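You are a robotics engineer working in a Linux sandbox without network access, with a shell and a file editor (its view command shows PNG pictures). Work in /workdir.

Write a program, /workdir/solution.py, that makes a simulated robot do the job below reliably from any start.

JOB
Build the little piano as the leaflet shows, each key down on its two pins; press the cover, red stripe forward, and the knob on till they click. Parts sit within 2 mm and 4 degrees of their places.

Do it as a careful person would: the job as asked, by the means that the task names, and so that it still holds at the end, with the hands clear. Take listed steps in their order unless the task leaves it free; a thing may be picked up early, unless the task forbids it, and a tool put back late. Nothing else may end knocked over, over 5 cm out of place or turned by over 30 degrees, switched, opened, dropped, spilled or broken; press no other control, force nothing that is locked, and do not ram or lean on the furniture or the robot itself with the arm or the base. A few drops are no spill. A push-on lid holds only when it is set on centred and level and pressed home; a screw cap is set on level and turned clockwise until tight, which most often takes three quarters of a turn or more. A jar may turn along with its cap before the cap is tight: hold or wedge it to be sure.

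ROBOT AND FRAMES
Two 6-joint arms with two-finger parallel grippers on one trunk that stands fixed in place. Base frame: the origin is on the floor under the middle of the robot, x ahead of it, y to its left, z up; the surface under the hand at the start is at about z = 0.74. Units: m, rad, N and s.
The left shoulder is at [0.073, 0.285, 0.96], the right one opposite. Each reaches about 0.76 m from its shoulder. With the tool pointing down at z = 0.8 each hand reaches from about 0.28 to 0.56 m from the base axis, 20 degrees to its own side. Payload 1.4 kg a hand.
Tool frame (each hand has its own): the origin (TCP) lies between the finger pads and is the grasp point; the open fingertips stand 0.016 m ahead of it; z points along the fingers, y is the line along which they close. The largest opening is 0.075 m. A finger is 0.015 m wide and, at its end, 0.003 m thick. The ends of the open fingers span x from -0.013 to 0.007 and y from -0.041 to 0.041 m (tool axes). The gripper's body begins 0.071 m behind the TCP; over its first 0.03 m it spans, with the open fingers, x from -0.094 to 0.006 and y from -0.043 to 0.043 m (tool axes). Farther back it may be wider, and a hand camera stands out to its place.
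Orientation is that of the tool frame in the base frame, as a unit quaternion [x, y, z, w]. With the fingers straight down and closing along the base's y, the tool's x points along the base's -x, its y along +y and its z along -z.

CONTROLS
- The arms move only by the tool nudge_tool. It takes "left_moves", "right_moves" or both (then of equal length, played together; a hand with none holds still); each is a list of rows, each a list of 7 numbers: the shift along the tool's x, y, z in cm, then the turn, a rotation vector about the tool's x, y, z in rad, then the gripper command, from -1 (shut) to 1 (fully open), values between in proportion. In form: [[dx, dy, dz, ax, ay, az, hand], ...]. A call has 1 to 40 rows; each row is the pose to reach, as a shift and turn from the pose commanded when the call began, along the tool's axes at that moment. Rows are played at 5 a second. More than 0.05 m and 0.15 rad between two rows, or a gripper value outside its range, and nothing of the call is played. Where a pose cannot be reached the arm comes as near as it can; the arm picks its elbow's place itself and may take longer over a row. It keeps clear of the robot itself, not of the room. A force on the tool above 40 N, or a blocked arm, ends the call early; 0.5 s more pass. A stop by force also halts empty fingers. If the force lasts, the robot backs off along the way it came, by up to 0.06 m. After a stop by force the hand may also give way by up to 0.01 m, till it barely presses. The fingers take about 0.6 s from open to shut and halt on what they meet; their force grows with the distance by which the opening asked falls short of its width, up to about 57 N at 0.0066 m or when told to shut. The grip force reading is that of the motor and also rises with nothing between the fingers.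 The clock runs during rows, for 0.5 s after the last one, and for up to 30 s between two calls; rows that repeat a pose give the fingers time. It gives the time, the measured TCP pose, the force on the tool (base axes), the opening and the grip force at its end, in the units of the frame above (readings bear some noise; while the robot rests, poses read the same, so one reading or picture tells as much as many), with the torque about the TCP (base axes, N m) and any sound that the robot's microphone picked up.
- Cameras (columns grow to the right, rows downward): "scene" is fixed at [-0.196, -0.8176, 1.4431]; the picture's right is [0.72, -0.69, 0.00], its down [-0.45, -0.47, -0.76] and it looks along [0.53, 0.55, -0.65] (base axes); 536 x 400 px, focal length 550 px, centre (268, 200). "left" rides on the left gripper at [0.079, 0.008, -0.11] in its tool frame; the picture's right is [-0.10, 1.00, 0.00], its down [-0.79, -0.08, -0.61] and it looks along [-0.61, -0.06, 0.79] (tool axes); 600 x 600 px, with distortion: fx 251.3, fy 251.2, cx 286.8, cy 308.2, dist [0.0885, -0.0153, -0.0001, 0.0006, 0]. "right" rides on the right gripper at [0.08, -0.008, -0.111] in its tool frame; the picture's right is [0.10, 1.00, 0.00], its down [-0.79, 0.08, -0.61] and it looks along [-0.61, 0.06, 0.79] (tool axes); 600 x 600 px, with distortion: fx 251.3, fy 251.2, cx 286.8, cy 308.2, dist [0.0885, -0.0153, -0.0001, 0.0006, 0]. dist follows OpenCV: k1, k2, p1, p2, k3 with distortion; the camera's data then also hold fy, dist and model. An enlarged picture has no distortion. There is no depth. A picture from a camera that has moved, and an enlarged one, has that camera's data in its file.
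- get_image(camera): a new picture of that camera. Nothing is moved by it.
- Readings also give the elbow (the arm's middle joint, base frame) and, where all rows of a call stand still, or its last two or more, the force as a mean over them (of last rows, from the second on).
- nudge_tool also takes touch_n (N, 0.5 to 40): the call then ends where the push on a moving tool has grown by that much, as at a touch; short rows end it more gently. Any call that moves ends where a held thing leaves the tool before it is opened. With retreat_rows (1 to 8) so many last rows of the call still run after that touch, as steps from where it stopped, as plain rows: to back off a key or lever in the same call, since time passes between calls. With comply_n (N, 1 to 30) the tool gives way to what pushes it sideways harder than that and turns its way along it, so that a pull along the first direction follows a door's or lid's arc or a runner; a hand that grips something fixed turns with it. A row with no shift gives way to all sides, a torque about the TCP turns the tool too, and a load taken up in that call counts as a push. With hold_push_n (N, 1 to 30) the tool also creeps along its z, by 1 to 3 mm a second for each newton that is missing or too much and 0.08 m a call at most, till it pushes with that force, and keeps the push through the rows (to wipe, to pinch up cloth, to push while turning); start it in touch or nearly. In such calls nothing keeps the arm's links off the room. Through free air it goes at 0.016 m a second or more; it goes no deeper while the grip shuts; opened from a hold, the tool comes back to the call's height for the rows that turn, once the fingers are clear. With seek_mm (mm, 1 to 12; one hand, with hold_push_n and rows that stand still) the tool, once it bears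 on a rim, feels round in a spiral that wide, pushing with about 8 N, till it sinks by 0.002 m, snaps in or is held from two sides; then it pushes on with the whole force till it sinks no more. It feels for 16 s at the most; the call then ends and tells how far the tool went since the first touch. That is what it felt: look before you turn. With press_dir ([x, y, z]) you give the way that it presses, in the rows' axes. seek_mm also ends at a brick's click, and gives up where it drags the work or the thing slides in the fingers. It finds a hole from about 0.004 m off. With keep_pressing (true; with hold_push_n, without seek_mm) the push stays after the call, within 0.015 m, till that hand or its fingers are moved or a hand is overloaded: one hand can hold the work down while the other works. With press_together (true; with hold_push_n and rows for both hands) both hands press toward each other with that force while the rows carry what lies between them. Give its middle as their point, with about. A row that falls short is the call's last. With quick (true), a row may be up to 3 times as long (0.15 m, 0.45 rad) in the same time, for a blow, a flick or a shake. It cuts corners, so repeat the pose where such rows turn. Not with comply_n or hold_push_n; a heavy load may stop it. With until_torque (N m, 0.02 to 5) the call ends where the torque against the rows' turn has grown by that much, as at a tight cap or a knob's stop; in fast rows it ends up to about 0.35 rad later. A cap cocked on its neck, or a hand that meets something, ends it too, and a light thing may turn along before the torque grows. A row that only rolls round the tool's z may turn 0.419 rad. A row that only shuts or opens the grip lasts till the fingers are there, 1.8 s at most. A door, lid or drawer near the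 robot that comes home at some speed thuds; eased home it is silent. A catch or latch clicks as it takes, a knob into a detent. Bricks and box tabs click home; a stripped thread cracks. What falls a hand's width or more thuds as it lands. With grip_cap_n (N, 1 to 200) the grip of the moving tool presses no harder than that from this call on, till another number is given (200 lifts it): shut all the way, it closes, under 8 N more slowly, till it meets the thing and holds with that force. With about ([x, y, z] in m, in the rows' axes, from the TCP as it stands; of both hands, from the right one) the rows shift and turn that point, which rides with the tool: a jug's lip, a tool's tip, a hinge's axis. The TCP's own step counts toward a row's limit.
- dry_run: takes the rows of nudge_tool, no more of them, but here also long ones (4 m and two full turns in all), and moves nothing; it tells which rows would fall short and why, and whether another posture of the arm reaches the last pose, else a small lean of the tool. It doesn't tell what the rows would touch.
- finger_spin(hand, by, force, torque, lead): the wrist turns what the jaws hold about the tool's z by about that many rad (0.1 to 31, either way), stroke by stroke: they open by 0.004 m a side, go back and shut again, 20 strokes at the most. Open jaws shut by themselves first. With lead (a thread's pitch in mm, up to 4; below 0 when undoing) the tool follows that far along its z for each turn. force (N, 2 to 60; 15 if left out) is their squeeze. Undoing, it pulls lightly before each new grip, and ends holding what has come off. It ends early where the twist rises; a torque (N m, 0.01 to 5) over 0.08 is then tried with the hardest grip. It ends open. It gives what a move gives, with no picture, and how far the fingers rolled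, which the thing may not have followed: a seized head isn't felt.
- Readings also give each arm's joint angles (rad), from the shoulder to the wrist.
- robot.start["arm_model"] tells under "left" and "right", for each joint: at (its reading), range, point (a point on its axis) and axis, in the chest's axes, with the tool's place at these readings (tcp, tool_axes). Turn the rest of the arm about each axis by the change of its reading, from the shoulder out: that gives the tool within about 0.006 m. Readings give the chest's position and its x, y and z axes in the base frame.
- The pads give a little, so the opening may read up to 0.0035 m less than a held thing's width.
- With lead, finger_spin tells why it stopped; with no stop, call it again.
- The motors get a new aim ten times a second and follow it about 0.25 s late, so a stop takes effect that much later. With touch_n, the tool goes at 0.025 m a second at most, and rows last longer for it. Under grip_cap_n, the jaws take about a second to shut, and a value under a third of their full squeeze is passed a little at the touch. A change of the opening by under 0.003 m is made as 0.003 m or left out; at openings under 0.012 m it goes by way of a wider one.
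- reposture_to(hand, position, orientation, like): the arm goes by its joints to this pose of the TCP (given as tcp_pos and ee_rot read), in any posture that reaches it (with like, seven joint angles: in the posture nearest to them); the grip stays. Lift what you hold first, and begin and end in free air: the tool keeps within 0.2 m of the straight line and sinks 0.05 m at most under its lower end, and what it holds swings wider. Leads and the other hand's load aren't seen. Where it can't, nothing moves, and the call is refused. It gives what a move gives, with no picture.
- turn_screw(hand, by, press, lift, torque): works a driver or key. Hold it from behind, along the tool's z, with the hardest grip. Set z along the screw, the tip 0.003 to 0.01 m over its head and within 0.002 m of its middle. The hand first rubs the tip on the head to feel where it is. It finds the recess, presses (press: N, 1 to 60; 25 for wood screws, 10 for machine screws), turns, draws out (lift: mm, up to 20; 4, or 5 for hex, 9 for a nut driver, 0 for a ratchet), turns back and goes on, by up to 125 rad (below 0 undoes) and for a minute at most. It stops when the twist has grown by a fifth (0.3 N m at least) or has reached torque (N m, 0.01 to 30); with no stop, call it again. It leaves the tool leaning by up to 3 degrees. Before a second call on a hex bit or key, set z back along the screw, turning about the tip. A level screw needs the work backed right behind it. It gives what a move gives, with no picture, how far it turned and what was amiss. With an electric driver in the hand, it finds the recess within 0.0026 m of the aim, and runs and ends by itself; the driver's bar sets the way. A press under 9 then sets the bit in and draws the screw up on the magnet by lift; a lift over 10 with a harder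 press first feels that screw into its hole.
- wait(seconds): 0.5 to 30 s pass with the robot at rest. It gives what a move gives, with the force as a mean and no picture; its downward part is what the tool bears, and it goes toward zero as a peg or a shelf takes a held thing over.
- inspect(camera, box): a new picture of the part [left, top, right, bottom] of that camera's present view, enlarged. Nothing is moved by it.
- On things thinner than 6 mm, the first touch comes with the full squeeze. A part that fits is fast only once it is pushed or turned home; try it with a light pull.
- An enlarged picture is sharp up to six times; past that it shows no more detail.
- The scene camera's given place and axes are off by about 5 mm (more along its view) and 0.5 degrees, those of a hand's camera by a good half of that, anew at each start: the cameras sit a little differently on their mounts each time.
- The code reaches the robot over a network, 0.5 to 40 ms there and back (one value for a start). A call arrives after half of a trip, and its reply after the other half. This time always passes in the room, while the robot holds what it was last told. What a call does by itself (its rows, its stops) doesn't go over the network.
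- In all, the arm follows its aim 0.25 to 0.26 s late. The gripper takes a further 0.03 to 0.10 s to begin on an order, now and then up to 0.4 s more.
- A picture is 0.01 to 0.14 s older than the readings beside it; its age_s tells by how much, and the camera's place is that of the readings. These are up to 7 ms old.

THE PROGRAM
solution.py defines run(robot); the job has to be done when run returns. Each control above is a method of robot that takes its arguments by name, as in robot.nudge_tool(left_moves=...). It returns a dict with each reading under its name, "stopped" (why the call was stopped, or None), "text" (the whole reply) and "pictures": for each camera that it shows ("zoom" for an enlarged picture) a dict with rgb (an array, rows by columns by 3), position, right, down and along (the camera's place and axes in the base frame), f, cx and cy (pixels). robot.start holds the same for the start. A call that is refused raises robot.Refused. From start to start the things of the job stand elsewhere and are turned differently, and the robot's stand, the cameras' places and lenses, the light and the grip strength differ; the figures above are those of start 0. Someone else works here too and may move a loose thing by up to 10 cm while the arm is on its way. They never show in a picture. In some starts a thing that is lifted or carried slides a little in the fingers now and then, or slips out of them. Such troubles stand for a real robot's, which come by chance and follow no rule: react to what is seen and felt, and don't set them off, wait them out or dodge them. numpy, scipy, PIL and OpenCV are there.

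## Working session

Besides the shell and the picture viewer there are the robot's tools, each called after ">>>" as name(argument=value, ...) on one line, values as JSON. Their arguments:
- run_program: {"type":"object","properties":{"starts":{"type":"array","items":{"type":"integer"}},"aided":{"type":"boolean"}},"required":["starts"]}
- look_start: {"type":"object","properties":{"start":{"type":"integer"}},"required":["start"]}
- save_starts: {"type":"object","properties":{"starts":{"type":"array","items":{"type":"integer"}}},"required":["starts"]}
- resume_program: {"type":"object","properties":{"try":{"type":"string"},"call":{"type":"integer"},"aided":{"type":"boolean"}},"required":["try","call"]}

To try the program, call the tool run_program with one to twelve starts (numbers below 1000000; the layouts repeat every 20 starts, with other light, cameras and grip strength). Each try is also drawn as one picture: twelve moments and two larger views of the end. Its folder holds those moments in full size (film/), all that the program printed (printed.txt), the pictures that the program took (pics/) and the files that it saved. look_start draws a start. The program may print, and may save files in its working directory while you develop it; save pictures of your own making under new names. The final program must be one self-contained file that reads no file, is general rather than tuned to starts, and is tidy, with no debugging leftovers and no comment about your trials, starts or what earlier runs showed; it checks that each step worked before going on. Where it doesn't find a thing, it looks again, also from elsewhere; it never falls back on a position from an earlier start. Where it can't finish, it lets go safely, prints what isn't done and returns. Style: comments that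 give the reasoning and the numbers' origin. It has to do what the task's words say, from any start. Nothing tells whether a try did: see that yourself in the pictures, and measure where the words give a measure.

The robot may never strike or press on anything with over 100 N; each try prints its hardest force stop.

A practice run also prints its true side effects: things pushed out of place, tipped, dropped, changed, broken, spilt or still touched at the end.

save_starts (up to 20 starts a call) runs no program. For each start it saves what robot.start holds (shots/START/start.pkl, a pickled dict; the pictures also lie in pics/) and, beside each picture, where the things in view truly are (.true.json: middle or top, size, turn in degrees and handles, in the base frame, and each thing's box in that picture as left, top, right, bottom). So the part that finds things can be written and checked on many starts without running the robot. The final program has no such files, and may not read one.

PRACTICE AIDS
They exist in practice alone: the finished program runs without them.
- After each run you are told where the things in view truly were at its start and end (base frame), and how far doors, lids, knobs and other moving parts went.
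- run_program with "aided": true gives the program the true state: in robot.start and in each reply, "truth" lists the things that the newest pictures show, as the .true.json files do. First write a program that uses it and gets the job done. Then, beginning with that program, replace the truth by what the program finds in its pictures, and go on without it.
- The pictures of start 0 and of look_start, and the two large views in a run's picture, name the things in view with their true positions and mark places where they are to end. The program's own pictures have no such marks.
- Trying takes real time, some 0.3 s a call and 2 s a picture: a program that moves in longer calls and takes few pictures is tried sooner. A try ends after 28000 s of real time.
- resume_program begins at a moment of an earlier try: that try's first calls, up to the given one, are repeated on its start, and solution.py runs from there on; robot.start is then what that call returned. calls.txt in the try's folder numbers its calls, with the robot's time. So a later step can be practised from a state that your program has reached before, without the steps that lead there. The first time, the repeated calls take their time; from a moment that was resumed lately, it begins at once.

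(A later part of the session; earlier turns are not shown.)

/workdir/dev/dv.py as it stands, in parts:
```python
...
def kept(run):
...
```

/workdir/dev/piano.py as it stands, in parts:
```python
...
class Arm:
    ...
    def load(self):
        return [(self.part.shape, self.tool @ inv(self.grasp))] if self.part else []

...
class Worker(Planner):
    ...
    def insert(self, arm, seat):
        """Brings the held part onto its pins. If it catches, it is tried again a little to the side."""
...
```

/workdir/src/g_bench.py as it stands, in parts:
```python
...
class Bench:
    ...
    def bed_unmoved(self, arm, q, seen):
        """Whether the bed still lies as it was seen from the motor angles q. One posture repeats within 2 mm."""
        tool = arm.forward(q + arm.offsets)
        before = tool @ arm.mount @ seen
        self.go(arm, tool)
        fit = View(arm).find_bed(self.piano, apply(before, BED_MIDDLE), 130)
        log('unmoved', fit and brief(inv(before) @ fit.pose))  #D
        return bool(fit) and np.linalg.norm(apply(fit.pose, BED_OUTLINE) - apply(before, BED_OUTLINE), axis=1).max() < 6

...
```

>>> run_program(starts=[307,312,313,314,315,316,317,318,319,320,321,322])

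```text
start 307: the program ran to its end; ended at 941 s after 590 calls; force stops 0; side effects: none; picture: runs/067_start307/film.png
truly, at the start (base frame, m): key bed middle [0.475, 0.01, 0.765], turned -97.0 degrees; c note key middle [0.367, 0.283, 0.752], turned -1.0 degrees; sharp key middle [0.461, -0.21, 0.758], turned -87.0 degrees; d note key middle [0.58, 0.353, 0.752], turned -173.0 degrees; sharp key middle [0.462, -0.256, 0.758], turned -90.0 degrees; e note key middle [0.315, 0.283, 0.752], turned 1.0 degrees; f note key middle [0.471, 0.283, 0.752], turned 2.0 degrees; sharp key middle [0.463, -0.302, 0.758], turned -89.0 degrees; g note key middle [0.419, 0.283, 0.752], turned 0.0 degrees; sharp key middle [0.464, -0.348, 0.758], turned -91.0 degrees; a note key middle [0.523, 0.283, 0.752], turned -1.0 degrees; sharp key middle [0.465, -0.394, 0.758], turned -88.0 degrees; b note key middle [0.311, -0.261, 0.752], turned 8.0 degrees; top c note key middle [0.367, -0.284, 0.752], turned -178.0 degrees; key cover middle [0.575, -0.3, 0.754], turned -89.0 degrees; volume knob middle [0.445, 0.408, 0.753], turned -90.0 degrees
truly, at the end (base frame, m): key bed middle [0.375, -0.018, 0.765], turned -91.0 degrees; c note key middle [0.37, 0.048, 0.767], turned -91.0 degrees; sharp key middle [0.392, -0.085, 0.773], turned -91.0 degrees; d note key middle [0.37, 0.025, 0.767], turned -91.0 degrees; sharp key middle [0.393, -0.058, 0.773], turned -91.0 degrees; e note key middle [0.37, 0.001, 0.767], turned -91.0 degrees; f note key middle [0.369, -0.023, 0.767], turned -91.0 degrees; sharp key middle [0.395, 0.038, 0.773], turned -91.0 degrees; g note key middle [0.368, -0.046, 0.767], turned -91.0 degrees; sharp key middle [0.393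, -0.032, 0.773], turned -91.0 degrees; a note key middle [0.368, -0.07, 0.767], turned -91.0 degrees; sharp key middle [0.394, 0.01, 0.773], turned -91.0 degrees; b note key middle [0.368, -0.093, 0.767], turned -91.0 degrees; top c note key middle [0.367, -0.116, 0.767], turned -91.0 degrees; key cover middle [0.446, -0.035, 0.788], turned -91.0 degrees; volume knob middle [0.359, 0.083, 0.788], turned -109.0 degrees
built

start 312: the program ran to its end; ended at 1031 s after 629 calls; force stops 0; side effects: none; picture: runs/067_start312/film.png
truly, at the start (base frame, m): key bed middle [0.401, 0.019, 0.765], turned -88.0 degrees; c note key middle [0.32, 0.288, 0.752], turned -1.0 degrees; sharp key middle [0.419, -0.212, 0.758], turned -93.0 degrees; d note key middle [0.533, 0.377, 0.753], turned 0.0 degrees; sharp key middle [0.415, -0.258, 0.758], turned -96.0 degrees; e note key middle [0.268, 0.288, 0.752], turned 1.0 degrees; f note key middle [0.424, 0.288, 0.752], turned 2.0 degrees; sharp key middle [0.411, -0.304, 0.758], turned -95.0 degrees; g note key middle [0.372, 0.288, 0.752], turned 0.0 degrees; sharp key middle [0.407, -0.35, 0.758], turned -97.0 degrees; a note key middle [0.476, 0.288, 0.752], turned -1.0 degrees; sharp key middle [0.403, -0.395, 0.758], turned -94.0 degrees; b note key middle [0.266, -0.272, 0.752], turned 174.0 degrees; top c note key middle [0.317, -0.276, 0.752], turned 176.0 degrees; key cover middle [0.523, -0.313, 0.754], turned -95.0 degrees; volume knob middle [0.414, 0.42, 0.753], turned 81.0 degrees
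truly, at the end (base frame, m): key bed middle [0.349, 0.003, 0.765], turned -99.0 degrees; c note key middle [0.354, 0.069, 0.767], turned -99.0 degrees; sharp key middle [0.372, 0.028, 0.773], turned -99.0 degrees; d note key middle [0.35, 0.046, 0.767], turned -99.0 degrees; sharp key middle [0.377, 0.056, 0.773], turned -100.0 degrees; e note key middle [0.346, 0.023, 0.767], turned -99.0 degrees; f note key middle [0.342, 0.0, 0.767], turned -99.0 degrees; sharp key middle [0.365, -0.012, 0.773], turned -99.0 degrees; g note key middle [0.338, -0.024, 0.767], turned -99.0 degrees; sharp key middle [0.357, -0.066, 0.773], turned -99.0 degrees; a note key middle [0.334, -0.047, 0.767], turned -99.0 degrees; sharp key middle [0.36, -0.039, 0.773], turned -99.0 degrees; b note key middle [0.331, -0.07, 0.767], turned -99.0 degrees; top c note key middle [0.327, -0.093, 0.767], turned -99.0 degrees; key cover middle [0.417, -0.024, 0.788], turned -99.0 degrees; volume knob middle [0.347, 0.106, 0.788], turned 52.0 degrees
built

start 313: the program ran to its end; ended at 996 s after 615 calls; force stops 0; side effects: none; picture: runs/067_start313/film.png
truly, at the start (base frame, m): key bed middle [0.314, -0.143, 0.765], turned -163.0 degrees; c note key middle [0.274, 0.145, 0.752], turned -1.0 degrees; sharp key middle [0.363, -0.356, 0.758], turned -88.0 degrees; d note key middle [0.482, 0.144, 0.752], turned 1.0 degrees; sharp key middle [0.363, -0.402, 0.758], turned -91.0 degrees; e note key middle [0.222, 0.145, 0.752], turned 1.0 degrees; f note key middle [0.378, 0.144, 0.752], turned 2.0 degrees; sharp key middle [0.363, -0.448, 0.758], turned -90.0 degrees; g note key middle [0.326, 0.145, 0.752], turned 0.0 degrees; sharp key middle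 [0.363, -0.494, 0.758], turned -92.0 degrees; a note key middle [0.43, 0.144, 0.752], turned -1.0 degrees; sharp key middle [0.363, -0.54, 0.758], turned -89.0 degrees; b note key middle [0.215, -0.428, 0.752], turned 179.0 degrees; top c note key middle [0.267, -0.428, 0.752], turned -179.0 degrees; key cover middle [0.475, -0.448, 0.754], turned -90.0 degrees; volume knob middle [0.352, 0.27, 0.753], turned -90.0 degrees
truly, at the end (base frame, m): key bed middle [0.326, -0.129, 0.765], turned -80.0 degrees; c note key middle [0.308, -0.065, 0.767], turned -79.0 degrees; sharp key middle [0.346, -0.138, 0.773], turned -79.0 degrees; d note key middle [0.312, -0.088, 0.767], turned -80.0 degrees; sharp key middle [0.356, -0.191, 0.773], turned -80.0 degrees; e note key middle [0.316, -0.111, 0.767], turned -80.0 degrees; f note key middle [0.321, -0.135, 0.767], turned -80.0 degrees; sharp key middle [0.351, -0.165, 0.773], turned -79.0 degrees; g note key middle [0.325, -0.158, 0.767], turned -80.0 degrees; sharp key middle [0.334, -0.07, 0.773], turned -80.0 degrees; a note key middle [0.33, -0.181, 0.767], turned -80.0 degrees; sharp key middle [0.339, -0.098, 0.773], turned -80.0 degrees; b note key middle [0.333, -0.204, 0.767], turned -79.0 degrees; top c note key middle [0.338, -0.227, 0.767], turned -79.0 degrees; key cover middle [0.399, -0.132, 0.788], turned -80.0 degrees; volume knob middle [0.289, -0.033, 0.788], turned -74.0 degrees
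built

start 314: the program ran to its end; ended at 1019 s after 624 calls; force stops 0; side effects: none; picture: runs/067_start314/film.png
truly, at the start (base frame, m): key bed middle [0.31, 0.018, 0.765], turned -169.0 degrees; c note key middle [0.27, 0.288, 0.752], turned -1.0 degrees; sharp key middle [0.363, -0.198, 0.758], turned -88.0 degrees; d note key middle [0.478, 0.288, 0.752], turned 1.0 degrees; sharp key middle [0.363, -0.244, 0.758], turned -91.0 degrees; e note key middle [0.218, 0.288, 0.752], turned 1.0 degrees; f note key middle [0.374, 0.288, 0.752], turned 2.0 degrees; sharp key middle [0.363, -0.29, 0.758], turned -90.0 degrees; g note key middle [0.322, 0.288, 0.752], turned 0.0 degrees; sharp key middle [0.363, -0.336, 0.758], turned -92.0 degrees; a note key middle [0.426, 0.288, 0.752], turned -1.0 degrees; sharp key middle [0.338, -0.383, 0.758], turned 83.0 degrees; b note key middle [0.215, -0.27, 0.752], turned 179.0 degrees; top c note key middle [0.267, -0.27, 0.752], turned -179.0 degrees; key cover middle [0.475, -0.29, 0.754], turned -90.0 degrees; volume knob middle [0.348, 0.413, 0.753], turned -90.0 degrees
truly, at the end (base frame, m): key bed middle [0.307, 0.002, 0.765], turned -92.0 degrees; c note key middle [0.303, 0.068, 0.767], turned -92.0 degrees; sharp key middle [0.325, -0.038, 0.773], turned -92.0 degrees; d note key middle [0.303, 0.044, 0.767], turned -92.0 degrees; sharp key middle [0.327, 0.03, 0.773], turned -92.0 degrees; e note key middle [0.302, 0.022, 0.767], turned -92.0 degrees; f note key middle [0.301, -0.002, 0.767], turned -92.0 degrees; sharp key middle [0.326, -0.012, 0.773], turned -92.0 degrees; g note key middle [0.3, -0.026, 0.767], turned -92.0 degrees; sharp key middle [0.327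, 0.058, 0.773], turned -92.0 degrees; a note key middle [0.299, -0.049, 0.767], turned -92.0 degrees; sharp key middle [0.324, -0.065, 0.773], turned -91.0 degrees; b note key middle [0.299, -0.073, 0.767], turned -92.0 degrees; top c note key middle [0.298, -0.096, 0.767], turned -91.0 degrees; key cover middle [0.378, -0.016, 0.788], turned -92.0 degrees; volume knob middle [0.292, 0.104, 0.788], turned -115.0 degrees
built

start 315: the program ran to its end; ended at 965 s after 589 calls; force stops 0; side effects: none; picture: runs/067_start315/film.png
truly, at the start (base frame, m): key bed middle [0.446, -0.057, 0.765], turned -89.0 degrees; c note key middle [0.37, 0.238, 0.752], turned -1.0 degrees; sharp key middle [0.465, -0.264, 0.758], turned -86.0 degrees; d note key middle [0.578, 0.238, 0.752], turned 1.0 degrees; sharp key middle [0.466, -0.31, 0.758], turned -89.0 degrees; e note key middle [0.318, 0.238, 0.752], turned 1.0 degrees; f note key middle [0.474, 0.238, 0.752], turned 2.0 degrees; sharp key middle [0.468, -0.356, 0.758], turned -88.0 degrees; g note key middle [0.422, 0.238, 0.752], turned 0.0 degrees; sharp key middle [0.469, -0.402, 0.758], turned -90.0 degrees; a note key middle [0.526, 0.238, 0.752], turned -1.0 degrees; sharp key middle [0.47, -0.448, 0.758], turned -87.0 degrees; b note key middle [0.32, -0.34, 0.752], turned -179.0 degrees; top c note key middle [0.372, -0.338, 0.752], turned -177.0 degrees; key cover middle [0.58, -0.352, 0.754], turned -88.0 degrees; volume knob middle [0.448, 0.363, 0.753], turned -90.0 degrees
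truly, at the end (base frame, m): key bed middle [0.384, -0.009, 0.765], turned -90.0 degrees; c note key middle [0.378, 0.057, 0.767], turned -90.0 degrees; sharp key middle [0.403, -0.076, 0.773], turned -90.0 degrees; d note key middle [0.378, 0.034, 0.767], turned -90.0 degrees; sharp key middle [0.402, -0.049, 0.773], turned -90.0 degrees; e note key middle [0.378, 0.01, 0.767], turned -90.0 degrees; f note key middle [0.378, -0.013, 0.767], turned -90.0 degrees; sharp key middle [0.403, 0.048, 0.773], turned -90.0 degrees; g note key middle [0.378, -0.037, 0.767], turned -90.0 degrees; sharp key middle [0.403, -0.022, 0.773], turned -90.0 degrees; a note key middle [0.379, -0.06, 0.767], turned -90.0 degrees; sharp key middle [0.403, 0.02, 0.773], turned -90.0 degrees; b note key middle [0.378, -0.084, 0.767], turned -90.0 degrees; top c note key middle [0.378, -0.107, 0.767], turned -90.0 degrees; key cover middle [0.456, -0.025, 0.788], turned -90.0 degrees; volume knob middle [0.366, 0.092, 0.788], turned -101.0 degrees
built

start 316: the program ran to its end; ended at 1196 s after 750 calls; force stops 0; side effects: none; picture: runs/067_start316/film.png
truly, at the start (base frame, m): key bed middle [0.439, -0.144, 0.765], turned 178.0 degrees; c note key middle [0.37, 0.138, 0.752], turned -1.0 degrees; sharp key middle [0.46, -0.344, 0.758], turned -86.0 degrees; d note key middle [0.578, 0.138, 0.752], turned 1.0 degrees; sharp key middle [0.462, -0.39, 0.758], turned -89.0 degrees; e note key middle [0.318, 0.138, 0.752], turned 1.0 degrees; f note key middle [0.474, 0.138, 0.752], turned 2.0 degrees; sharp key middle [0.463, -0.436, 0.758], turned -88.0 degrees; g note key middle [0.422, 0.138, 0.752], turned 0.0 degrees; sharp key middle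 [0.465, -0.482, 0.758], turned -90.0 degrees; a note key middle [0.526, 0.138, 0.752], turned -1.0 degrees; sharp key middle [0.359, -0.527, 0.758], turned -81.0 degrees; b note key middle [0.315, -0.421, 0.752], turned -179.0 degrees; top c note key middle [0.367, -0.419, 0.752], turned -177.0 degrees; key cover middle [0.576, -0.432, 0.754], turned -88.0 degrees; volume knob middle [0.529, 0.27, 0.753], turned 59.0 degrees
truly, at the end (base frame, m): key bed middle [0.367, -0.115, 0.765], turned -85.0 degrees; c note key middle [0.356, -0.049, 0.767], turned -85.0 degrees; sharp key middle [0.389, -0.152, 0.773], turned -85.0 degrees; d note key middle [0.357, -0.072, 0.767], turned -85.0 degrees; sharp key middle [0.391, -0.179, 0.773], turned -85.0 degrees; e note key middle [0.36, -0.095, 0.767], turned -85.0 degrees; f note key middle [0.362, -0.119, 0.767], turned -85.0 degrees; sharp key middle [0.383, -0.084, 0.773], turned -85.0 degrees; g note key middle [0.364, -0.143, 0.767], turned -85.0 degrees; sharp key middle [0.381, -0.056, 0.773], turned -85.0 degrees; a note key middle [0.365, -0.166, 0.767], turned -85.0 degrees; sharp key middle [0.387, -0.126, 0.773], turned -85.0 degrees; b note key middle [0.368, -0.19, 0.767], turned -85.0 degrees; top c note key middle [0.37, -0.213, 0.767], turned -85.0 degrees; key cover middle [0.44, -0.124, 0.788], turned -85.0 degrees; volume knob middle [0.34, -0.015, 0.788], turned 68.0 degrees
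built

start 317: the program ran to its end; ended at 1097 s after 704 calls; force stops 0; side effects: none; picture: runs/067_start317/film.png
truly, at the start (base frame, m): key bed middle [0.362, -0.031, 0.765], turned 84.0 degrees; c note key middle [0.363, 0.244, 0.752], turned -4.0 degrees; sharp key middle [0.463, -0.248, 0.758], turned -88.0 degrees; d note key middle [0.571, 0.232, 0.752], turned -2.0 degrees; sharp key middle [0.463, -0.294, 0.758], turned -91.0 degrees; e note key middle [0.311, 0.247, 0.752], turned -2.0 degrees; f note key middle [0.467, 0.238, 0.752], turned -1.0 degrees; sharp key middle [0.463, -0.34, 0.758], turned -90.0 degrees; g note key middle [0.417, 0.23, 0.752], turned 170.0 degrees; sharp key middle [0.463, -0.386, 0.758], turned -92.0 degrees; a note key middle [0.519, 0.235, 0.752], turned -4.0 degrees; sharp key middle [0.463, -0.432, 0.758], turned -89.0 degrees; b note key middle [0.315, -0.32, 0.752], turned 179.0 degrees; top c note key middle [0.367, -0.32, 0.752], turned -179.0 degrees; key cover middle [0.575, -0.34, 0.754], turned -90.0 degrees; volume knob middle [0.448, 0.364, 0.753], turned -93.0 degrees
truly, at the end (base frame, m): key bed middle [0.37, -0.017, 0.765], turned -91.0 degrees; c note key middle [0.365, 0.049, 0.767], turned -91.0 degrees; sharp key middle [0.389, 0.011, 0.773], turned -91.0 degrees; d note key middle [0.364, 0.025, 0.767], turned -91.0 degrees; sharp key middle [0.387, -0.031, 0.773], turned -91.0 degrees; e note key middle [0.364, 0.002, 0.767], turned -91.0 degrees; f note key middle [0.363, -0.021, 0.767], turned -91.0 degrees; sharp key middle [0.387, -0.084, 0.773], turned -91.0 degrees; g note key middle [0.363, -0.045, 0.767], turned -91.0 degrees; sharp key middle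 [0.389, 0.039, 0.773], turned -91.0 degrees; a note key middle [0.362, -0.068, 0.767], turned -91.0 degrees; sharp key middle [0.387, -0.058, 0.773], turned -91.0 degrees; b note key middle [0.362, -0.092, 0.767], turned -91.0 degrees; top c note key middle [0.361, -0.116, 0.767], turned -91.0 degrees; key cover middle [0.441, -0.035, 0.788], turned -91.0 degrees; volume knob middle [0.353, 0.084, 0.788], turned -113.0 degrees
built

start 318: the program ran to its end; ended at 1108 s after 724 calls; force stops 0; side effects: none; picture: runs/067_start318/film.png
truly, at the start (base frame, m): key bed middle [0.374, 0.025, 0.765], turned -1.0 degrees; c note key middle [0.264, 0.35, 0.752], turned -3.0 degrees; sharp key middle [0.363, -0.148, 0.758], turned -88.0 degrees; d note key middle [0.471, 0.341, 0.752], turned -1.0 degrees; sharp key middle [0.363, -0.194, 0.758], turned -91.0 degrees; e note key middle [0.212, 0.352, 0.752], turned -1.0 degrees; f note key middle [0.367, 0.345, 0.752], turned 0.0 degrees; sharp key middle [0.363, -0.24, 0.758], turned -90.0 degrees; g note key middle [0.315, 0.348, 0.752], turned -2.0 degrees; sharp key middle [0.363, -0.286, 0.758], turned -92.0 degrees; a note key middle [0.419, 0.343, 0.752], turned -3.0 degrees; sharp key middle [0.363, -0.332, 0.758], turned -89.0 degrees; b note key middle [0.215, -0.22, 0.752], turned 179.0 degrees; top c note key middle [0.267, -0.22, 0.752], turned -179.0 degrees; key cover middle [0.475, -0.24, 0.754], turned -90.0 degrees; volume knob middle [0.452, 0.471, 0.753], turned 95.0 degrees
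truly, at the end (base frame, m): key bed middle [0.284, 0.04, 0.765], turned -86.0 degrees; c note key middle [0.273, 0.106, 0.767], turned -86.0 degrees; sharp key middle [0.3, 0.07, 0.773], turned -86.0 degrees; d note key middle [0.274, 0.081, 0.767], turned -86.0 degrees; sharp key middle [0.307, -0.025, 0.773], turned -86.0 degrees; e note key middle [0.276, 0.059, 0.767], turned -86.0 degrees; f note key middle [0.278, 0.035, 0.767], turned -86.0 degrees; sharp key middle [0.306, 0.001, 0.773], turned -86.0 degrees; g note key middle [0.28, 0.011, 0.767], turned -86.0 degrees; sharp key middle [0.303, 0.028, 0.773], turned -86.0 degrees; a note key middle [0.281, -0.012, 0.767], turned -86.0 degrees; sharp key middle [0.299, 0.097, 0.773], turned -86.0 degrees; b note key middle [0.283, -0.036, 0.767], turned -86.0 degrees; top c note key middle [0.285, -0.059, 0.767], turned -86.0 degrees; key cover middle [0.356, 0.029, 0.788], turned -86.0 degrees; volume knob middle [0.258, 0.139, 0.788], turned 75.0 degrees
built

start 319: the program ran to its end; ended at 1146 s after 683 calls; force stops 0; side effects: none; picture: runs/067_start319/film.png
truly, at the start (base frame, m): key bed middle [0.34, -0.064, 0.765], turned -178.0 degrees; c note key middle [0.27, 0.188, 0.752], turned -1.0 degrees; sharp key middle [0.367, -0.308, 0.758], turned -90.0 degrees; d note key middle [0.478, 0.188, 0.752], turned 1.0 degrees; sharp key middle [0.366, -0.354, 0.758], turned -93.0 degrees; e note key middle [0.218, 0.188, 0.752], turned 1.0 degrees; f note key middle [0.374, 0.188, 0.752], turned 2.0 degrees; sharp key middle [0.364, -0.4, 0.758], turned -92.0 degrees; g note key middle [0.322, 0.188, 0.752], turned 0.0 degrees; sharp key middle [0.363,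 -0.446, 0.758], turned -94.0 degrees; a note key middle [0.426, 0.188, 0.752], turned -1.0 degrees; sharp key middle [0.361, -0.492, 0.758], turned -91.0 degrees; b note key middle [0.218, -0.375, 0.752], turned 177.0 degrees; top c note key middle [0.269, -0.377, 0.752], turned 179.0 degrees; key cover middle [0.477, -0.404, 0.754], turned -92.0 degrees; volume knob middle [0.358, 0.317, 0.753], turned -19.0 degrees
truly, at the end (base frame, m): key bed middle [0.293, -0.063, 0.765], turned -92.0 degrees; c note key middle [0.289, 0.004, 0.767], turned -92.0 degrees; sharp key middle [0.309, -0.129, 0.773], turned -92.0 degrees; d note key middle [0.288, -0.02, 0.767], turned -92.0 degrees; sharp key middle [0.312, -0.035, 0.773], turned -92.0 degrees; e note key middle [0.287, -0.043, 0.767], turned -92.0 degrees; f note key middle [0.286, -0.067, 0.767], turned -92.0 degrees; sharp key middle [0.311, -0.076, 0.773], turned -92.0 degrees; g note key middle [0.285, -0.09, 0.767], turned -92.0 degrees; sharp key middle [0.313, -0.006, 0.773], turned -92.0 degrees; a note key middle [0.285, -0.114, 0.767], turned -92.0 degrees; sharp key middle [0.31, -0.103, 0.773], turned -92.0 degrees; b note key middle [0.285, -0.137, 0.767], turned -92.0 degrees; top c note key middle [0.284, -0.161, 0.767], turned -92.0 degrees; key cover middle [0.364, -0.081, 0.788], turned -92.0 degrees; volume knob middle [0.277, 0.039, 0.788], turned -26.0 degrees
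built

start 320: the program ran to its end; ended at 960 s after 585 calls; force stops 0; side effects: none; picture: runs/067_start320/film.png
truly, at the start (base frame, m): key bed middle [0.332, -0.132, 0.765], turned 173.0 degrees; c note key middle [0.272, 0.136, 0.752], turned 0.0 degrees; sharp key middle [0.367, -0.357, 0.758], turned -88.0 degrees; d note key middle [0.479, 0.14, 0.752], turned 2.0 degrees; sharp key middle [0.367, -0.403, 0.758], turned -91.0 degrees; e note key middle [0.22, 0.134, 0.752], turned 2.0 degrees; f note key middle [0.376, 0.138, 0.752], turned 3.0 degrees; sharp key middle [0.366, -0.449, 0.758], turned -90.0 degrees; g note key middle [0.324, 0.137, 0.752], turned 1.0 degrees; sharp key middle [0.366, -0.495, 0.758], turned -92.0 degrees; a note key middle [0.427, 0.139, 0.752], turned 0.0 degrees; sharp key middle [0.366, -0.541, 0.758], turned -89.0 degrees; b note key middle [0.219, -0.428, 0.752], turned 179.0 degrees; top c note key middle [0.271, -0.428, 0.752], turned -179.0 degrees; key cover middle [0.479, -0.449, 0.754], turned -90.0 degrees; volume knob middle [0.347, 0.262, 0.753], turned -89.0 degrees
truly, at the end (base frame, m): key bed middle [0.285, -0.098, 0.765], turned -88.0 degrees; c note key middle [0.276, -0.032, 0.767], turned -87.0 degrees; sharp key middle [0.305, -0.137, 0.773], turned -87.0 degrees; d note key middle [0.277, -0.055, 0.767], turned -88.0 degrees; sharp key middle [0.307, -0.164, 0.773], turned -88.0 degrees; e note key middle [0.278, -0.079, 0.767], turned -88.0 degrees; f note key middle [0.279, -0.102, 0.767], turned -88.0 degrees; sharp key middle [0.302, -0.069, 0.773], turned -87.0 degrees; g note key middle [0.28, -0.126, 0.767], turned -88.0 degrees; sharp key middle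 [0.301, -0.041, 0.773], turned -88.0 degrees; a note key middle [0.281, -0.15, 0.767], turned -88.0 degrees; sharp key middle [0.305, -0.11, 0.773], turned -88.0 degrees; b note key middle [0.283, -0.173, 0.767], turned -88.0 degrees; top c note key middle [0.283, -0.196, 0.767], turned -88.0 degrees; key cover middle [0.358, -0.111, 0.788], turned -88.0 degrees; volume knob middle [0.263, 0.002, 0.788], turned -81.0 degrees
built

start 321: the program ran to its end; ended at 1045 s after 629 calls; force stops 0; side effects: none; picture: runs/067_start321/film.png
truly, at the start (base frame, m): key bed middle [0.304, -0.035, 0.765], turned 81.0 degrees; c note key middle [0.27, 0.238, 0.752], turned -1.0 degrees; sharp key middle [0.362, -0.248, 0.758], turned -88.0 degrees; d note key middle [0.478, 0.238, 0.752], turned 1.0 degrees; sharp key middle [0.362, -0.294, 0.758], turned -91.0 degrees; e note key middle [0.218, 0.238, 0.752], turned 1.0 degrees; f note key middle [0.374, 0.238, 0.752], turned 2.0 degrees; sharp key middle [0.363, -0.34, 0.758], turned -90.0 degrees; g note key middle [0.323, 0.248, 0.752], turned -3.0 degrees; sharp key middle [0.362, -0.386, 0.758], turned -92.0 degrees; a note key middle [0.426, 0.238, 0.752], turned -1.0 degrees; sharp key middle [0.294, -0.426, 0.758], turned 91.0 degrees; b note key middle [0.215, -0.32, 0.752], turned 179.0 degrees; top c note key middle [0.267, -0.32, 0.752], turned -179.0 degrees; key cover middle [0.475, -0.34, 0.754], turned -90.0 degrees; volume knob middle [0.348, 0.363, 0.753], turned -90.0 degrees
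truly, at the end (base frame, m): key bed middle [0.29, -0.035, 0.765], turned -91.0 degrees; c note key middle [0.285, 0.031, 0.767], turned -90.0 degrees; sharp key middle [0.308, -0.048, 0.773], turned -90.0 degrees; d note key middle [0.284, 0.007, 0.767], turned -90.0 degrees; sharp key middle [0.308, -0.075, 0.773], turned -91.0 degrees; e note key middle [0.284, -0.016, 0.767], turned -91.0 degrees; f note key middle [0.284, -0.04, 0.767], turned -91.0 degrees; sharp key middle [0.308, -0.007, 0.773], turned -91.0 degrees; g note key middle [0.284, -0.063, 0.767], turned -90.0 degrees; sharp key middle [0.309, 0.021, 0.773], turned -91.0 degrees; a note key middle [0.283, -0.086, 0.767], turned -90.0 degrees; sharp key middle [0.308, -0.102, 0.773], turned -91.0 degrees; b note key middle [0.283, -0.11, 0.767], turned -91.0 degrees; top c note key middle [0.283, -0.134, 0.767], turned -90.0 degrees; key cover middle [0.361, -0.052, 0.788], turned -91.0 degrees; volume knob middle [0.272, 0.066, 0.788], turned -104.0 degrees
built

start 322: the program ran to its end; ended at 963 s after 594 calls; force stops 0; side effects: none; picture: runs/067_start322/film.png
truly, at the start (base frame, m): key bed middle [0.421, -0.09, 0.765], turned -149.0 degrees; c note key middle [0.374, 0.207, 0.752], turned -3.0 degrees; sharp key middle [0.462, -0.298, 0.758], turned -88.0 degrees; d note key middle [0.582, 0.201, 0.752], turned -1.0 degrees; sharp key middle [0.462, -0.344, 0.758], turned -91.0 degrees; e note key middle [0.322, 0.208, 0.752], turned -1.0 degrees; f note key middle [0.478, 0.204, 0.752], turned 0.0 degrees; sharp key middle [0.463, -0.39, 0.758], turned -90.0 degrees; g note key middle [0.426, 0.205, 0.752], turned -2.0 degrees; sharp key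 middle [0.462, -0.436, 0.758], turned -92.0 degrees; a note key middle [0.53, 0.202, 0.752], turned -3.0 degrees; sharp key middle [0.462, -0.482, 0.758], turned -89.0 degrees; b note key middle [0.315, -0.37, 0.752], turned 179.0 degrees; top c note key middle [0.367, -0.37, 0.752], turned -179.0 degrees; key cover middle [0.575, -0.39, 0.754], turned -90.0 degrees; volume knob middle [0.515, 0.32, 0.753], turned -7.0 degrees
truly, at the end (base frame, m): key bed middle [0.377, -0.047, 0.765], turned -87.0 degrees; c note key middle [0.367, 0.019, 0.767], turned -87.0 degrees; sharp key middle [0.397, -0.085, 0.773], turned -87.0 degrees; d note key middle [0.368, -0.004, 0.767], turned -87.0 degrees; sharp key middle [0.392, 0.011, 0.773], turned -87.0 degrees; e note key middle [0.37, -0.028, 0.767], turned -87.0 degrees; f note key middle [0.371, -0.051, 0.767], turned -87.0 degrees; sharp key middle [0.399, -0.112, 0.773], turned -87.0 degrees; g note key middle [0.372, -0.074, 0.767], turned -87.0 degrees; sharp key middle [0.396, -0.058, 0.773], turned -87.0 degrees; a note key middle [0.374, -0.098, 0.767], turned -87.0 degrees; sharp key middle [0.394, -0.017, 0.773], turned -87.0 degrees; b note key middle [0.375, -0.122, 0.767], turned -87.0 degrees; top c note key middle [0.377, -0.145, 0.767], turned -87.0 degrees; key cover middle [0.449, -0.058, 0.788], turned -87.0 degrees; volume knob middle [0.353, 0.054, 0.788], turned -8.0 degrees
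built
```

```bash
cd /workdir; grep -H "unmoved" runs/067*/log.txt | cut -c6-110;  python3 dev/lg.py 067 | grep -v "^quiet\|^cal" | grep -v "^sharp right b0 p0 s0 c0.0 \(!closer0\.[0-9]* \)\?z[-0-9.]* \?\(!hold\[[^]]*\]\)\?\.* G\. f" | cut -c1-330
```

```text
067_start307/log.txt: 111 unmoved [ 2.8 -0.3  0.5  0.1 -0.1 -0.2]
067_start312/log.txt: 127 unmoved [ 1.1 -0.5 -0.  -0.1 -0.1 -0.1]
067_start313/log.txt: 111 unmoved [-0.7 -0.6 -0.  -0.2 -0.1  0. ]
067_start314/log.txt: 119 unmoved [ 0.3  0.2  0.4  0.1 -0.1 -0. ]
067_start315/log.txt: 112 unmoved [-0.1 -0.   0.2  0.   0.  -0. ]
067_start316/log.txt: 116 unmoved [ 46.5 -60.   -0.7   0.2   0.   -2.1]
067_start316/log.txt: 235 unmoved [ 0.7  0.2 -0.3  0.  -0.1 -0.2]
067_start317/log.txt: 122 unmoved [-0.6 -0.3  0.  -0.1  0.1  0. ]
067_start318/log.txt: 104 unmoved [-0.3 -0.5 -0.1 -0.   0.   0. ]
067_start319/log.txt: 107 unmoved [ 0.1  0.5  0.7  0.1 -0.1 -0.1]
067_start320/log.txt:  99 unmoved [ 0.4  0.1 -0.5 -0.1 -0.1 -0. ]
067_start321/log.txt: 119 unmoved [-0.2  0.6 -0.1  0.   0.1  0. ]
067_start322/log.txt: 109 unmoved [ 0.7  0.3  0.   0.1 -0.  -0.2]
== 067_start307
G left b0 p0 s0 c0.0 z-2.1! z0.3... G. f0.5
cover right b1 p0 s-6 c0.3 z-0.5 !PLAY right stopped in row 2 (right hand): the held thing left the tool; the commanded pose is now the measured one None 40.10 []... G. P1
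knob left b0 p0 s0 c0.0 z0.0... G !hold[53.1, 90.9, 0.0, -0.1, 0.2, 0.3, 0.0, 0.0]. P1
== 067_start312
knob left b0 p0 s0 c0.0 z3.2! z3.3! z3.3!... G. P1
== 067_start313
E right b0 p10 s0 c0.3 z1.3 !hold[79.3, 78.1, 0.4, 2.4, -4.1, 11.9, -0.0, 0.5]... G. f0.1
knob left b0 p0 s0 c0.0 z-0.3 !hold[54.9, 90.9, 0.1, 0.4, 0.2, 0.2, 0.4, -0.0]... G. P1
== 067_start314
E left b0 p0 s6 c0.3 z-0.7 !hold[76.5, 92.6, 0.1, 3.1, -6.0, 14.2, 0.0, -0.1]... G. f0.6
A left b0 p0 s0 c0.0 z-1.1 !hold[84.9, 95.1, 0.0, 2.4, -6.0, 14.6, 0.3, 0.2]... G. f0.6
B right b0 p0 s-6 c0.3 !PLAY right None None 75.00 [" can: row 18 (row 18: the arm would meet the robot's body; short by 0.006 m and 0.052 rad)"] !PLAY right None None 32.10 ["rm can: row 13 (row 13: the arm would meet the robot's body; short by 0.004 m and 0.0 rad)"] !PLAY right None None 32.10 ["rm can: row 1 (row 1: the arm w
B right b0 p0 s-11 c0.9 z-0.4! !PLAY right stopped in row 2 (right hand): the held thing left the tool; the commanded pose is now the measured one None 12.30 [] !hold[87.9, 92.9, 0.1, 0.1, 0.5, 5.8, 0.2, -0.0]... G. f-0.2
sharp right b1 p0 s0 c0.0 z0.4 !set down [ 328.4 -354.   744.     0.     0.   -30. ]
cover right b1 p0 s0 c0.0 z0.4!... G. P1
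knob left b0 p0 s0 c0.0 z-1.6 !hold[47.5, 91.9, 0.1, 0.1, 0.3, 0.1, 0.0, -0.0]. !hold[51.9, 91.9, -0.0, -0.1, 0.3, 0.3, 0.2, 0.0]. !hold[51.9, 92.7, -0.0, -0.0, 0.1, 0.2, 0.1, 0.0]. G !hold[53.1, 93.7, -0.0, -0.0, 0.1, 0.3, 0.0, -0.0]. P1
== 067_start315
cover right b1 p0 s-6 c0.3 z-1.0 !PLAY right stopped in row 3 (right hand): the held thing left the tool; the commanded pose is now the measured one None 40.00 []... G. P1
== 067_start316
F right b0 p28 s-11 c3.6 z4.1! z0.6 !PLAY right stopped in row 2 (right hand): the held thing left the tool; the commanded pose is now the measured one None 11.50 []... G. f-0.1
A left b0 p0 s0 c0.0 z0.1 !set down [ 363.9  118.2  744.    -0.    -0.  -150. ]
sharp right b0 p0 s0 c0.0 !closer0.49
sharp right b0 p0 s0 c0.0 !closer0.43
sharp right b0 p0 s0 c0.0 !again0.50
sharp right b0 p0 s0 c0.0 !closer0.57 z0.6 !hold[86.5, 81.8, 0.2, -2.9, 4.8, -1.5, -0.5, 0.3].. G.... G![10.57, -0.4, 0.1, 16.6, -0.7, 0.1, 16.3] .! f-0.6 S S
sharp right b0 p0 s0 c0.0 !again0.57 z0.8.. G. f-0.3
cover right b1 p0 s-6 c0.3 z1.4 !PLAY right stopped in row 4 (right hand): the held thing left the tool; the commanded pose is now the measured one None 40.00 [].. G. P1
knob left b0 p10 s0 c0.3 z4.4! z4.5! z4.4!... G. !PLAY left stopped in row 20 (left hand): it sank and bears again, or is held from two sides; the commanded pose is now the measured one None 21.30 []. P1
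== 067_start317
E left b0 p0 s0 c0.0 z-0.4 !hold[89.7, 84.6, 0.0, 3.0, -4.8, 18.5, -0.0, 0.2]. !set down [361.2 262.3 744.    0.    0.    0. ]
B right b0 p0 s0 c0.0 !again0.03 S S
== 067_start318
B right b0 p0 s-6 c0.3 z-0.2 !hold[86.4, 74.4, 0.4, 2.1, -0.8, 13.7, 0.3, -0.1]... G....! G![0.0, -0.0, 0.5, 4.2, -0.4, 0.5, 4.9] .... G![0.0, -1.2, -1.0, 4.6, -1.3, -1.0, 4.4] ..... G![0.0, 0.1, -0.5, 4.2, -0.3, -0.5, 4.8] .... G![0.0, -0.2, 1.5, 4.3, -0.2, 1.5, 4.4] .... G![0.0, -0.8, 0.4, 4.0, -0.8, 0.5, 4.7] . f0.2
knob left b0 p0 s0 c0.0 z3.7! z3.7! z3.6!... G. P1
== 067_start319
G left b0 p0 s0 c0.0 z-0.3 !hold[84.3, 77.4, 0.3, 2.5, -6.8, 12.5, 0.1, 0.4]... G. f0.4
A left b0 p0 s0 c0.0 z-0.7 !hold[73.8, 92.5, 0.2, 3.5, -6.4, 17.9, 0.1, 0.1]. !set down [283.9 130.5 744.   -0.   -0.  -90. ]
== 067_start320
top C right b0 p0 s0 c0.0 z0.2. !hold[69.2, 51.4, -0.0, -0.1, 0.2, -0.1, 0.0, 0.1]. G. f0.6
sharp right b0 p0 s0 c0.0 !again0.59 z-0.4... G....! G![8.19, -0.5, -0.0, 15.9, -1.0, -0.0, 16.0] . f0.4
== 067_start321

sharp right b1 p0 s0 c0.0 z-0.3 !set down [ 307.8 -393.6  744.     0.     0.     0. ]
knob left b0 p0 s0 c0.0 z-0.6 !hold[54.0, 89.6, 0.3, 0.4, 0.3, -0.1, 0.2, 0.0].. !hold[54.2, 93.5, 0.0, -0.1, 0.2, 0.2, -0.1, 0.0]. G !hold[53.6, 94.1, 0.0, 0.0, 0.1, 0.2, -0.3, 0.0]. !PLAY left stopped in row 20 (left hand): it sank and bears again, or is held from two sides; the commanded pose is now the measured one None 21.8
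== 067_start322
D left b0 p0 s-6 c0.3 z-2.1 z2.0 !hold[76.2, 78.1, 0.2, -0.4, 5.7, -0.5, 0.4, 0.0]... G. f0.5
knob left b0 p0 s0 c0.0 z0.4... G....!. G![0.0, -0.7, -2.0, 9.7, 0.7, 1.8, 8.2] . P1
```

```bash
cd /workdir; sed -i 's/One posture repeats within 2 mm\./One posture repeats within 3 mm./' src/g_bench.py; cat > /tmp/k.py <<'E'
import pickle,cv2,numpy as np,sys
sys.path.insert(0,'/workdir/dev')
K=pickle.load(open('/workdir/runs/067_start315/kept.pkl','rb'))
ims=[]
for k in K:
    if k[0] in('examine','closer') and k[5]=='knob':
        im=cv2.imdecode(k[4][0]['rgb'],1)[...,::-1]; ims.append(cv2.resize(im,(400,400)))
last=[k for k in K if k[0]=='held'][-1]
ims=ims[-2:]+[cv2.resize(cv2.imdecode(last[4][0]['rgb'],1)[...,::-1],(400,400))]
cv2.imwrite('/workdir/view/a.png',np.hstack(ims))
E
python3 /tmp/k.py; ./build.sh
```

```text
(no output)
```

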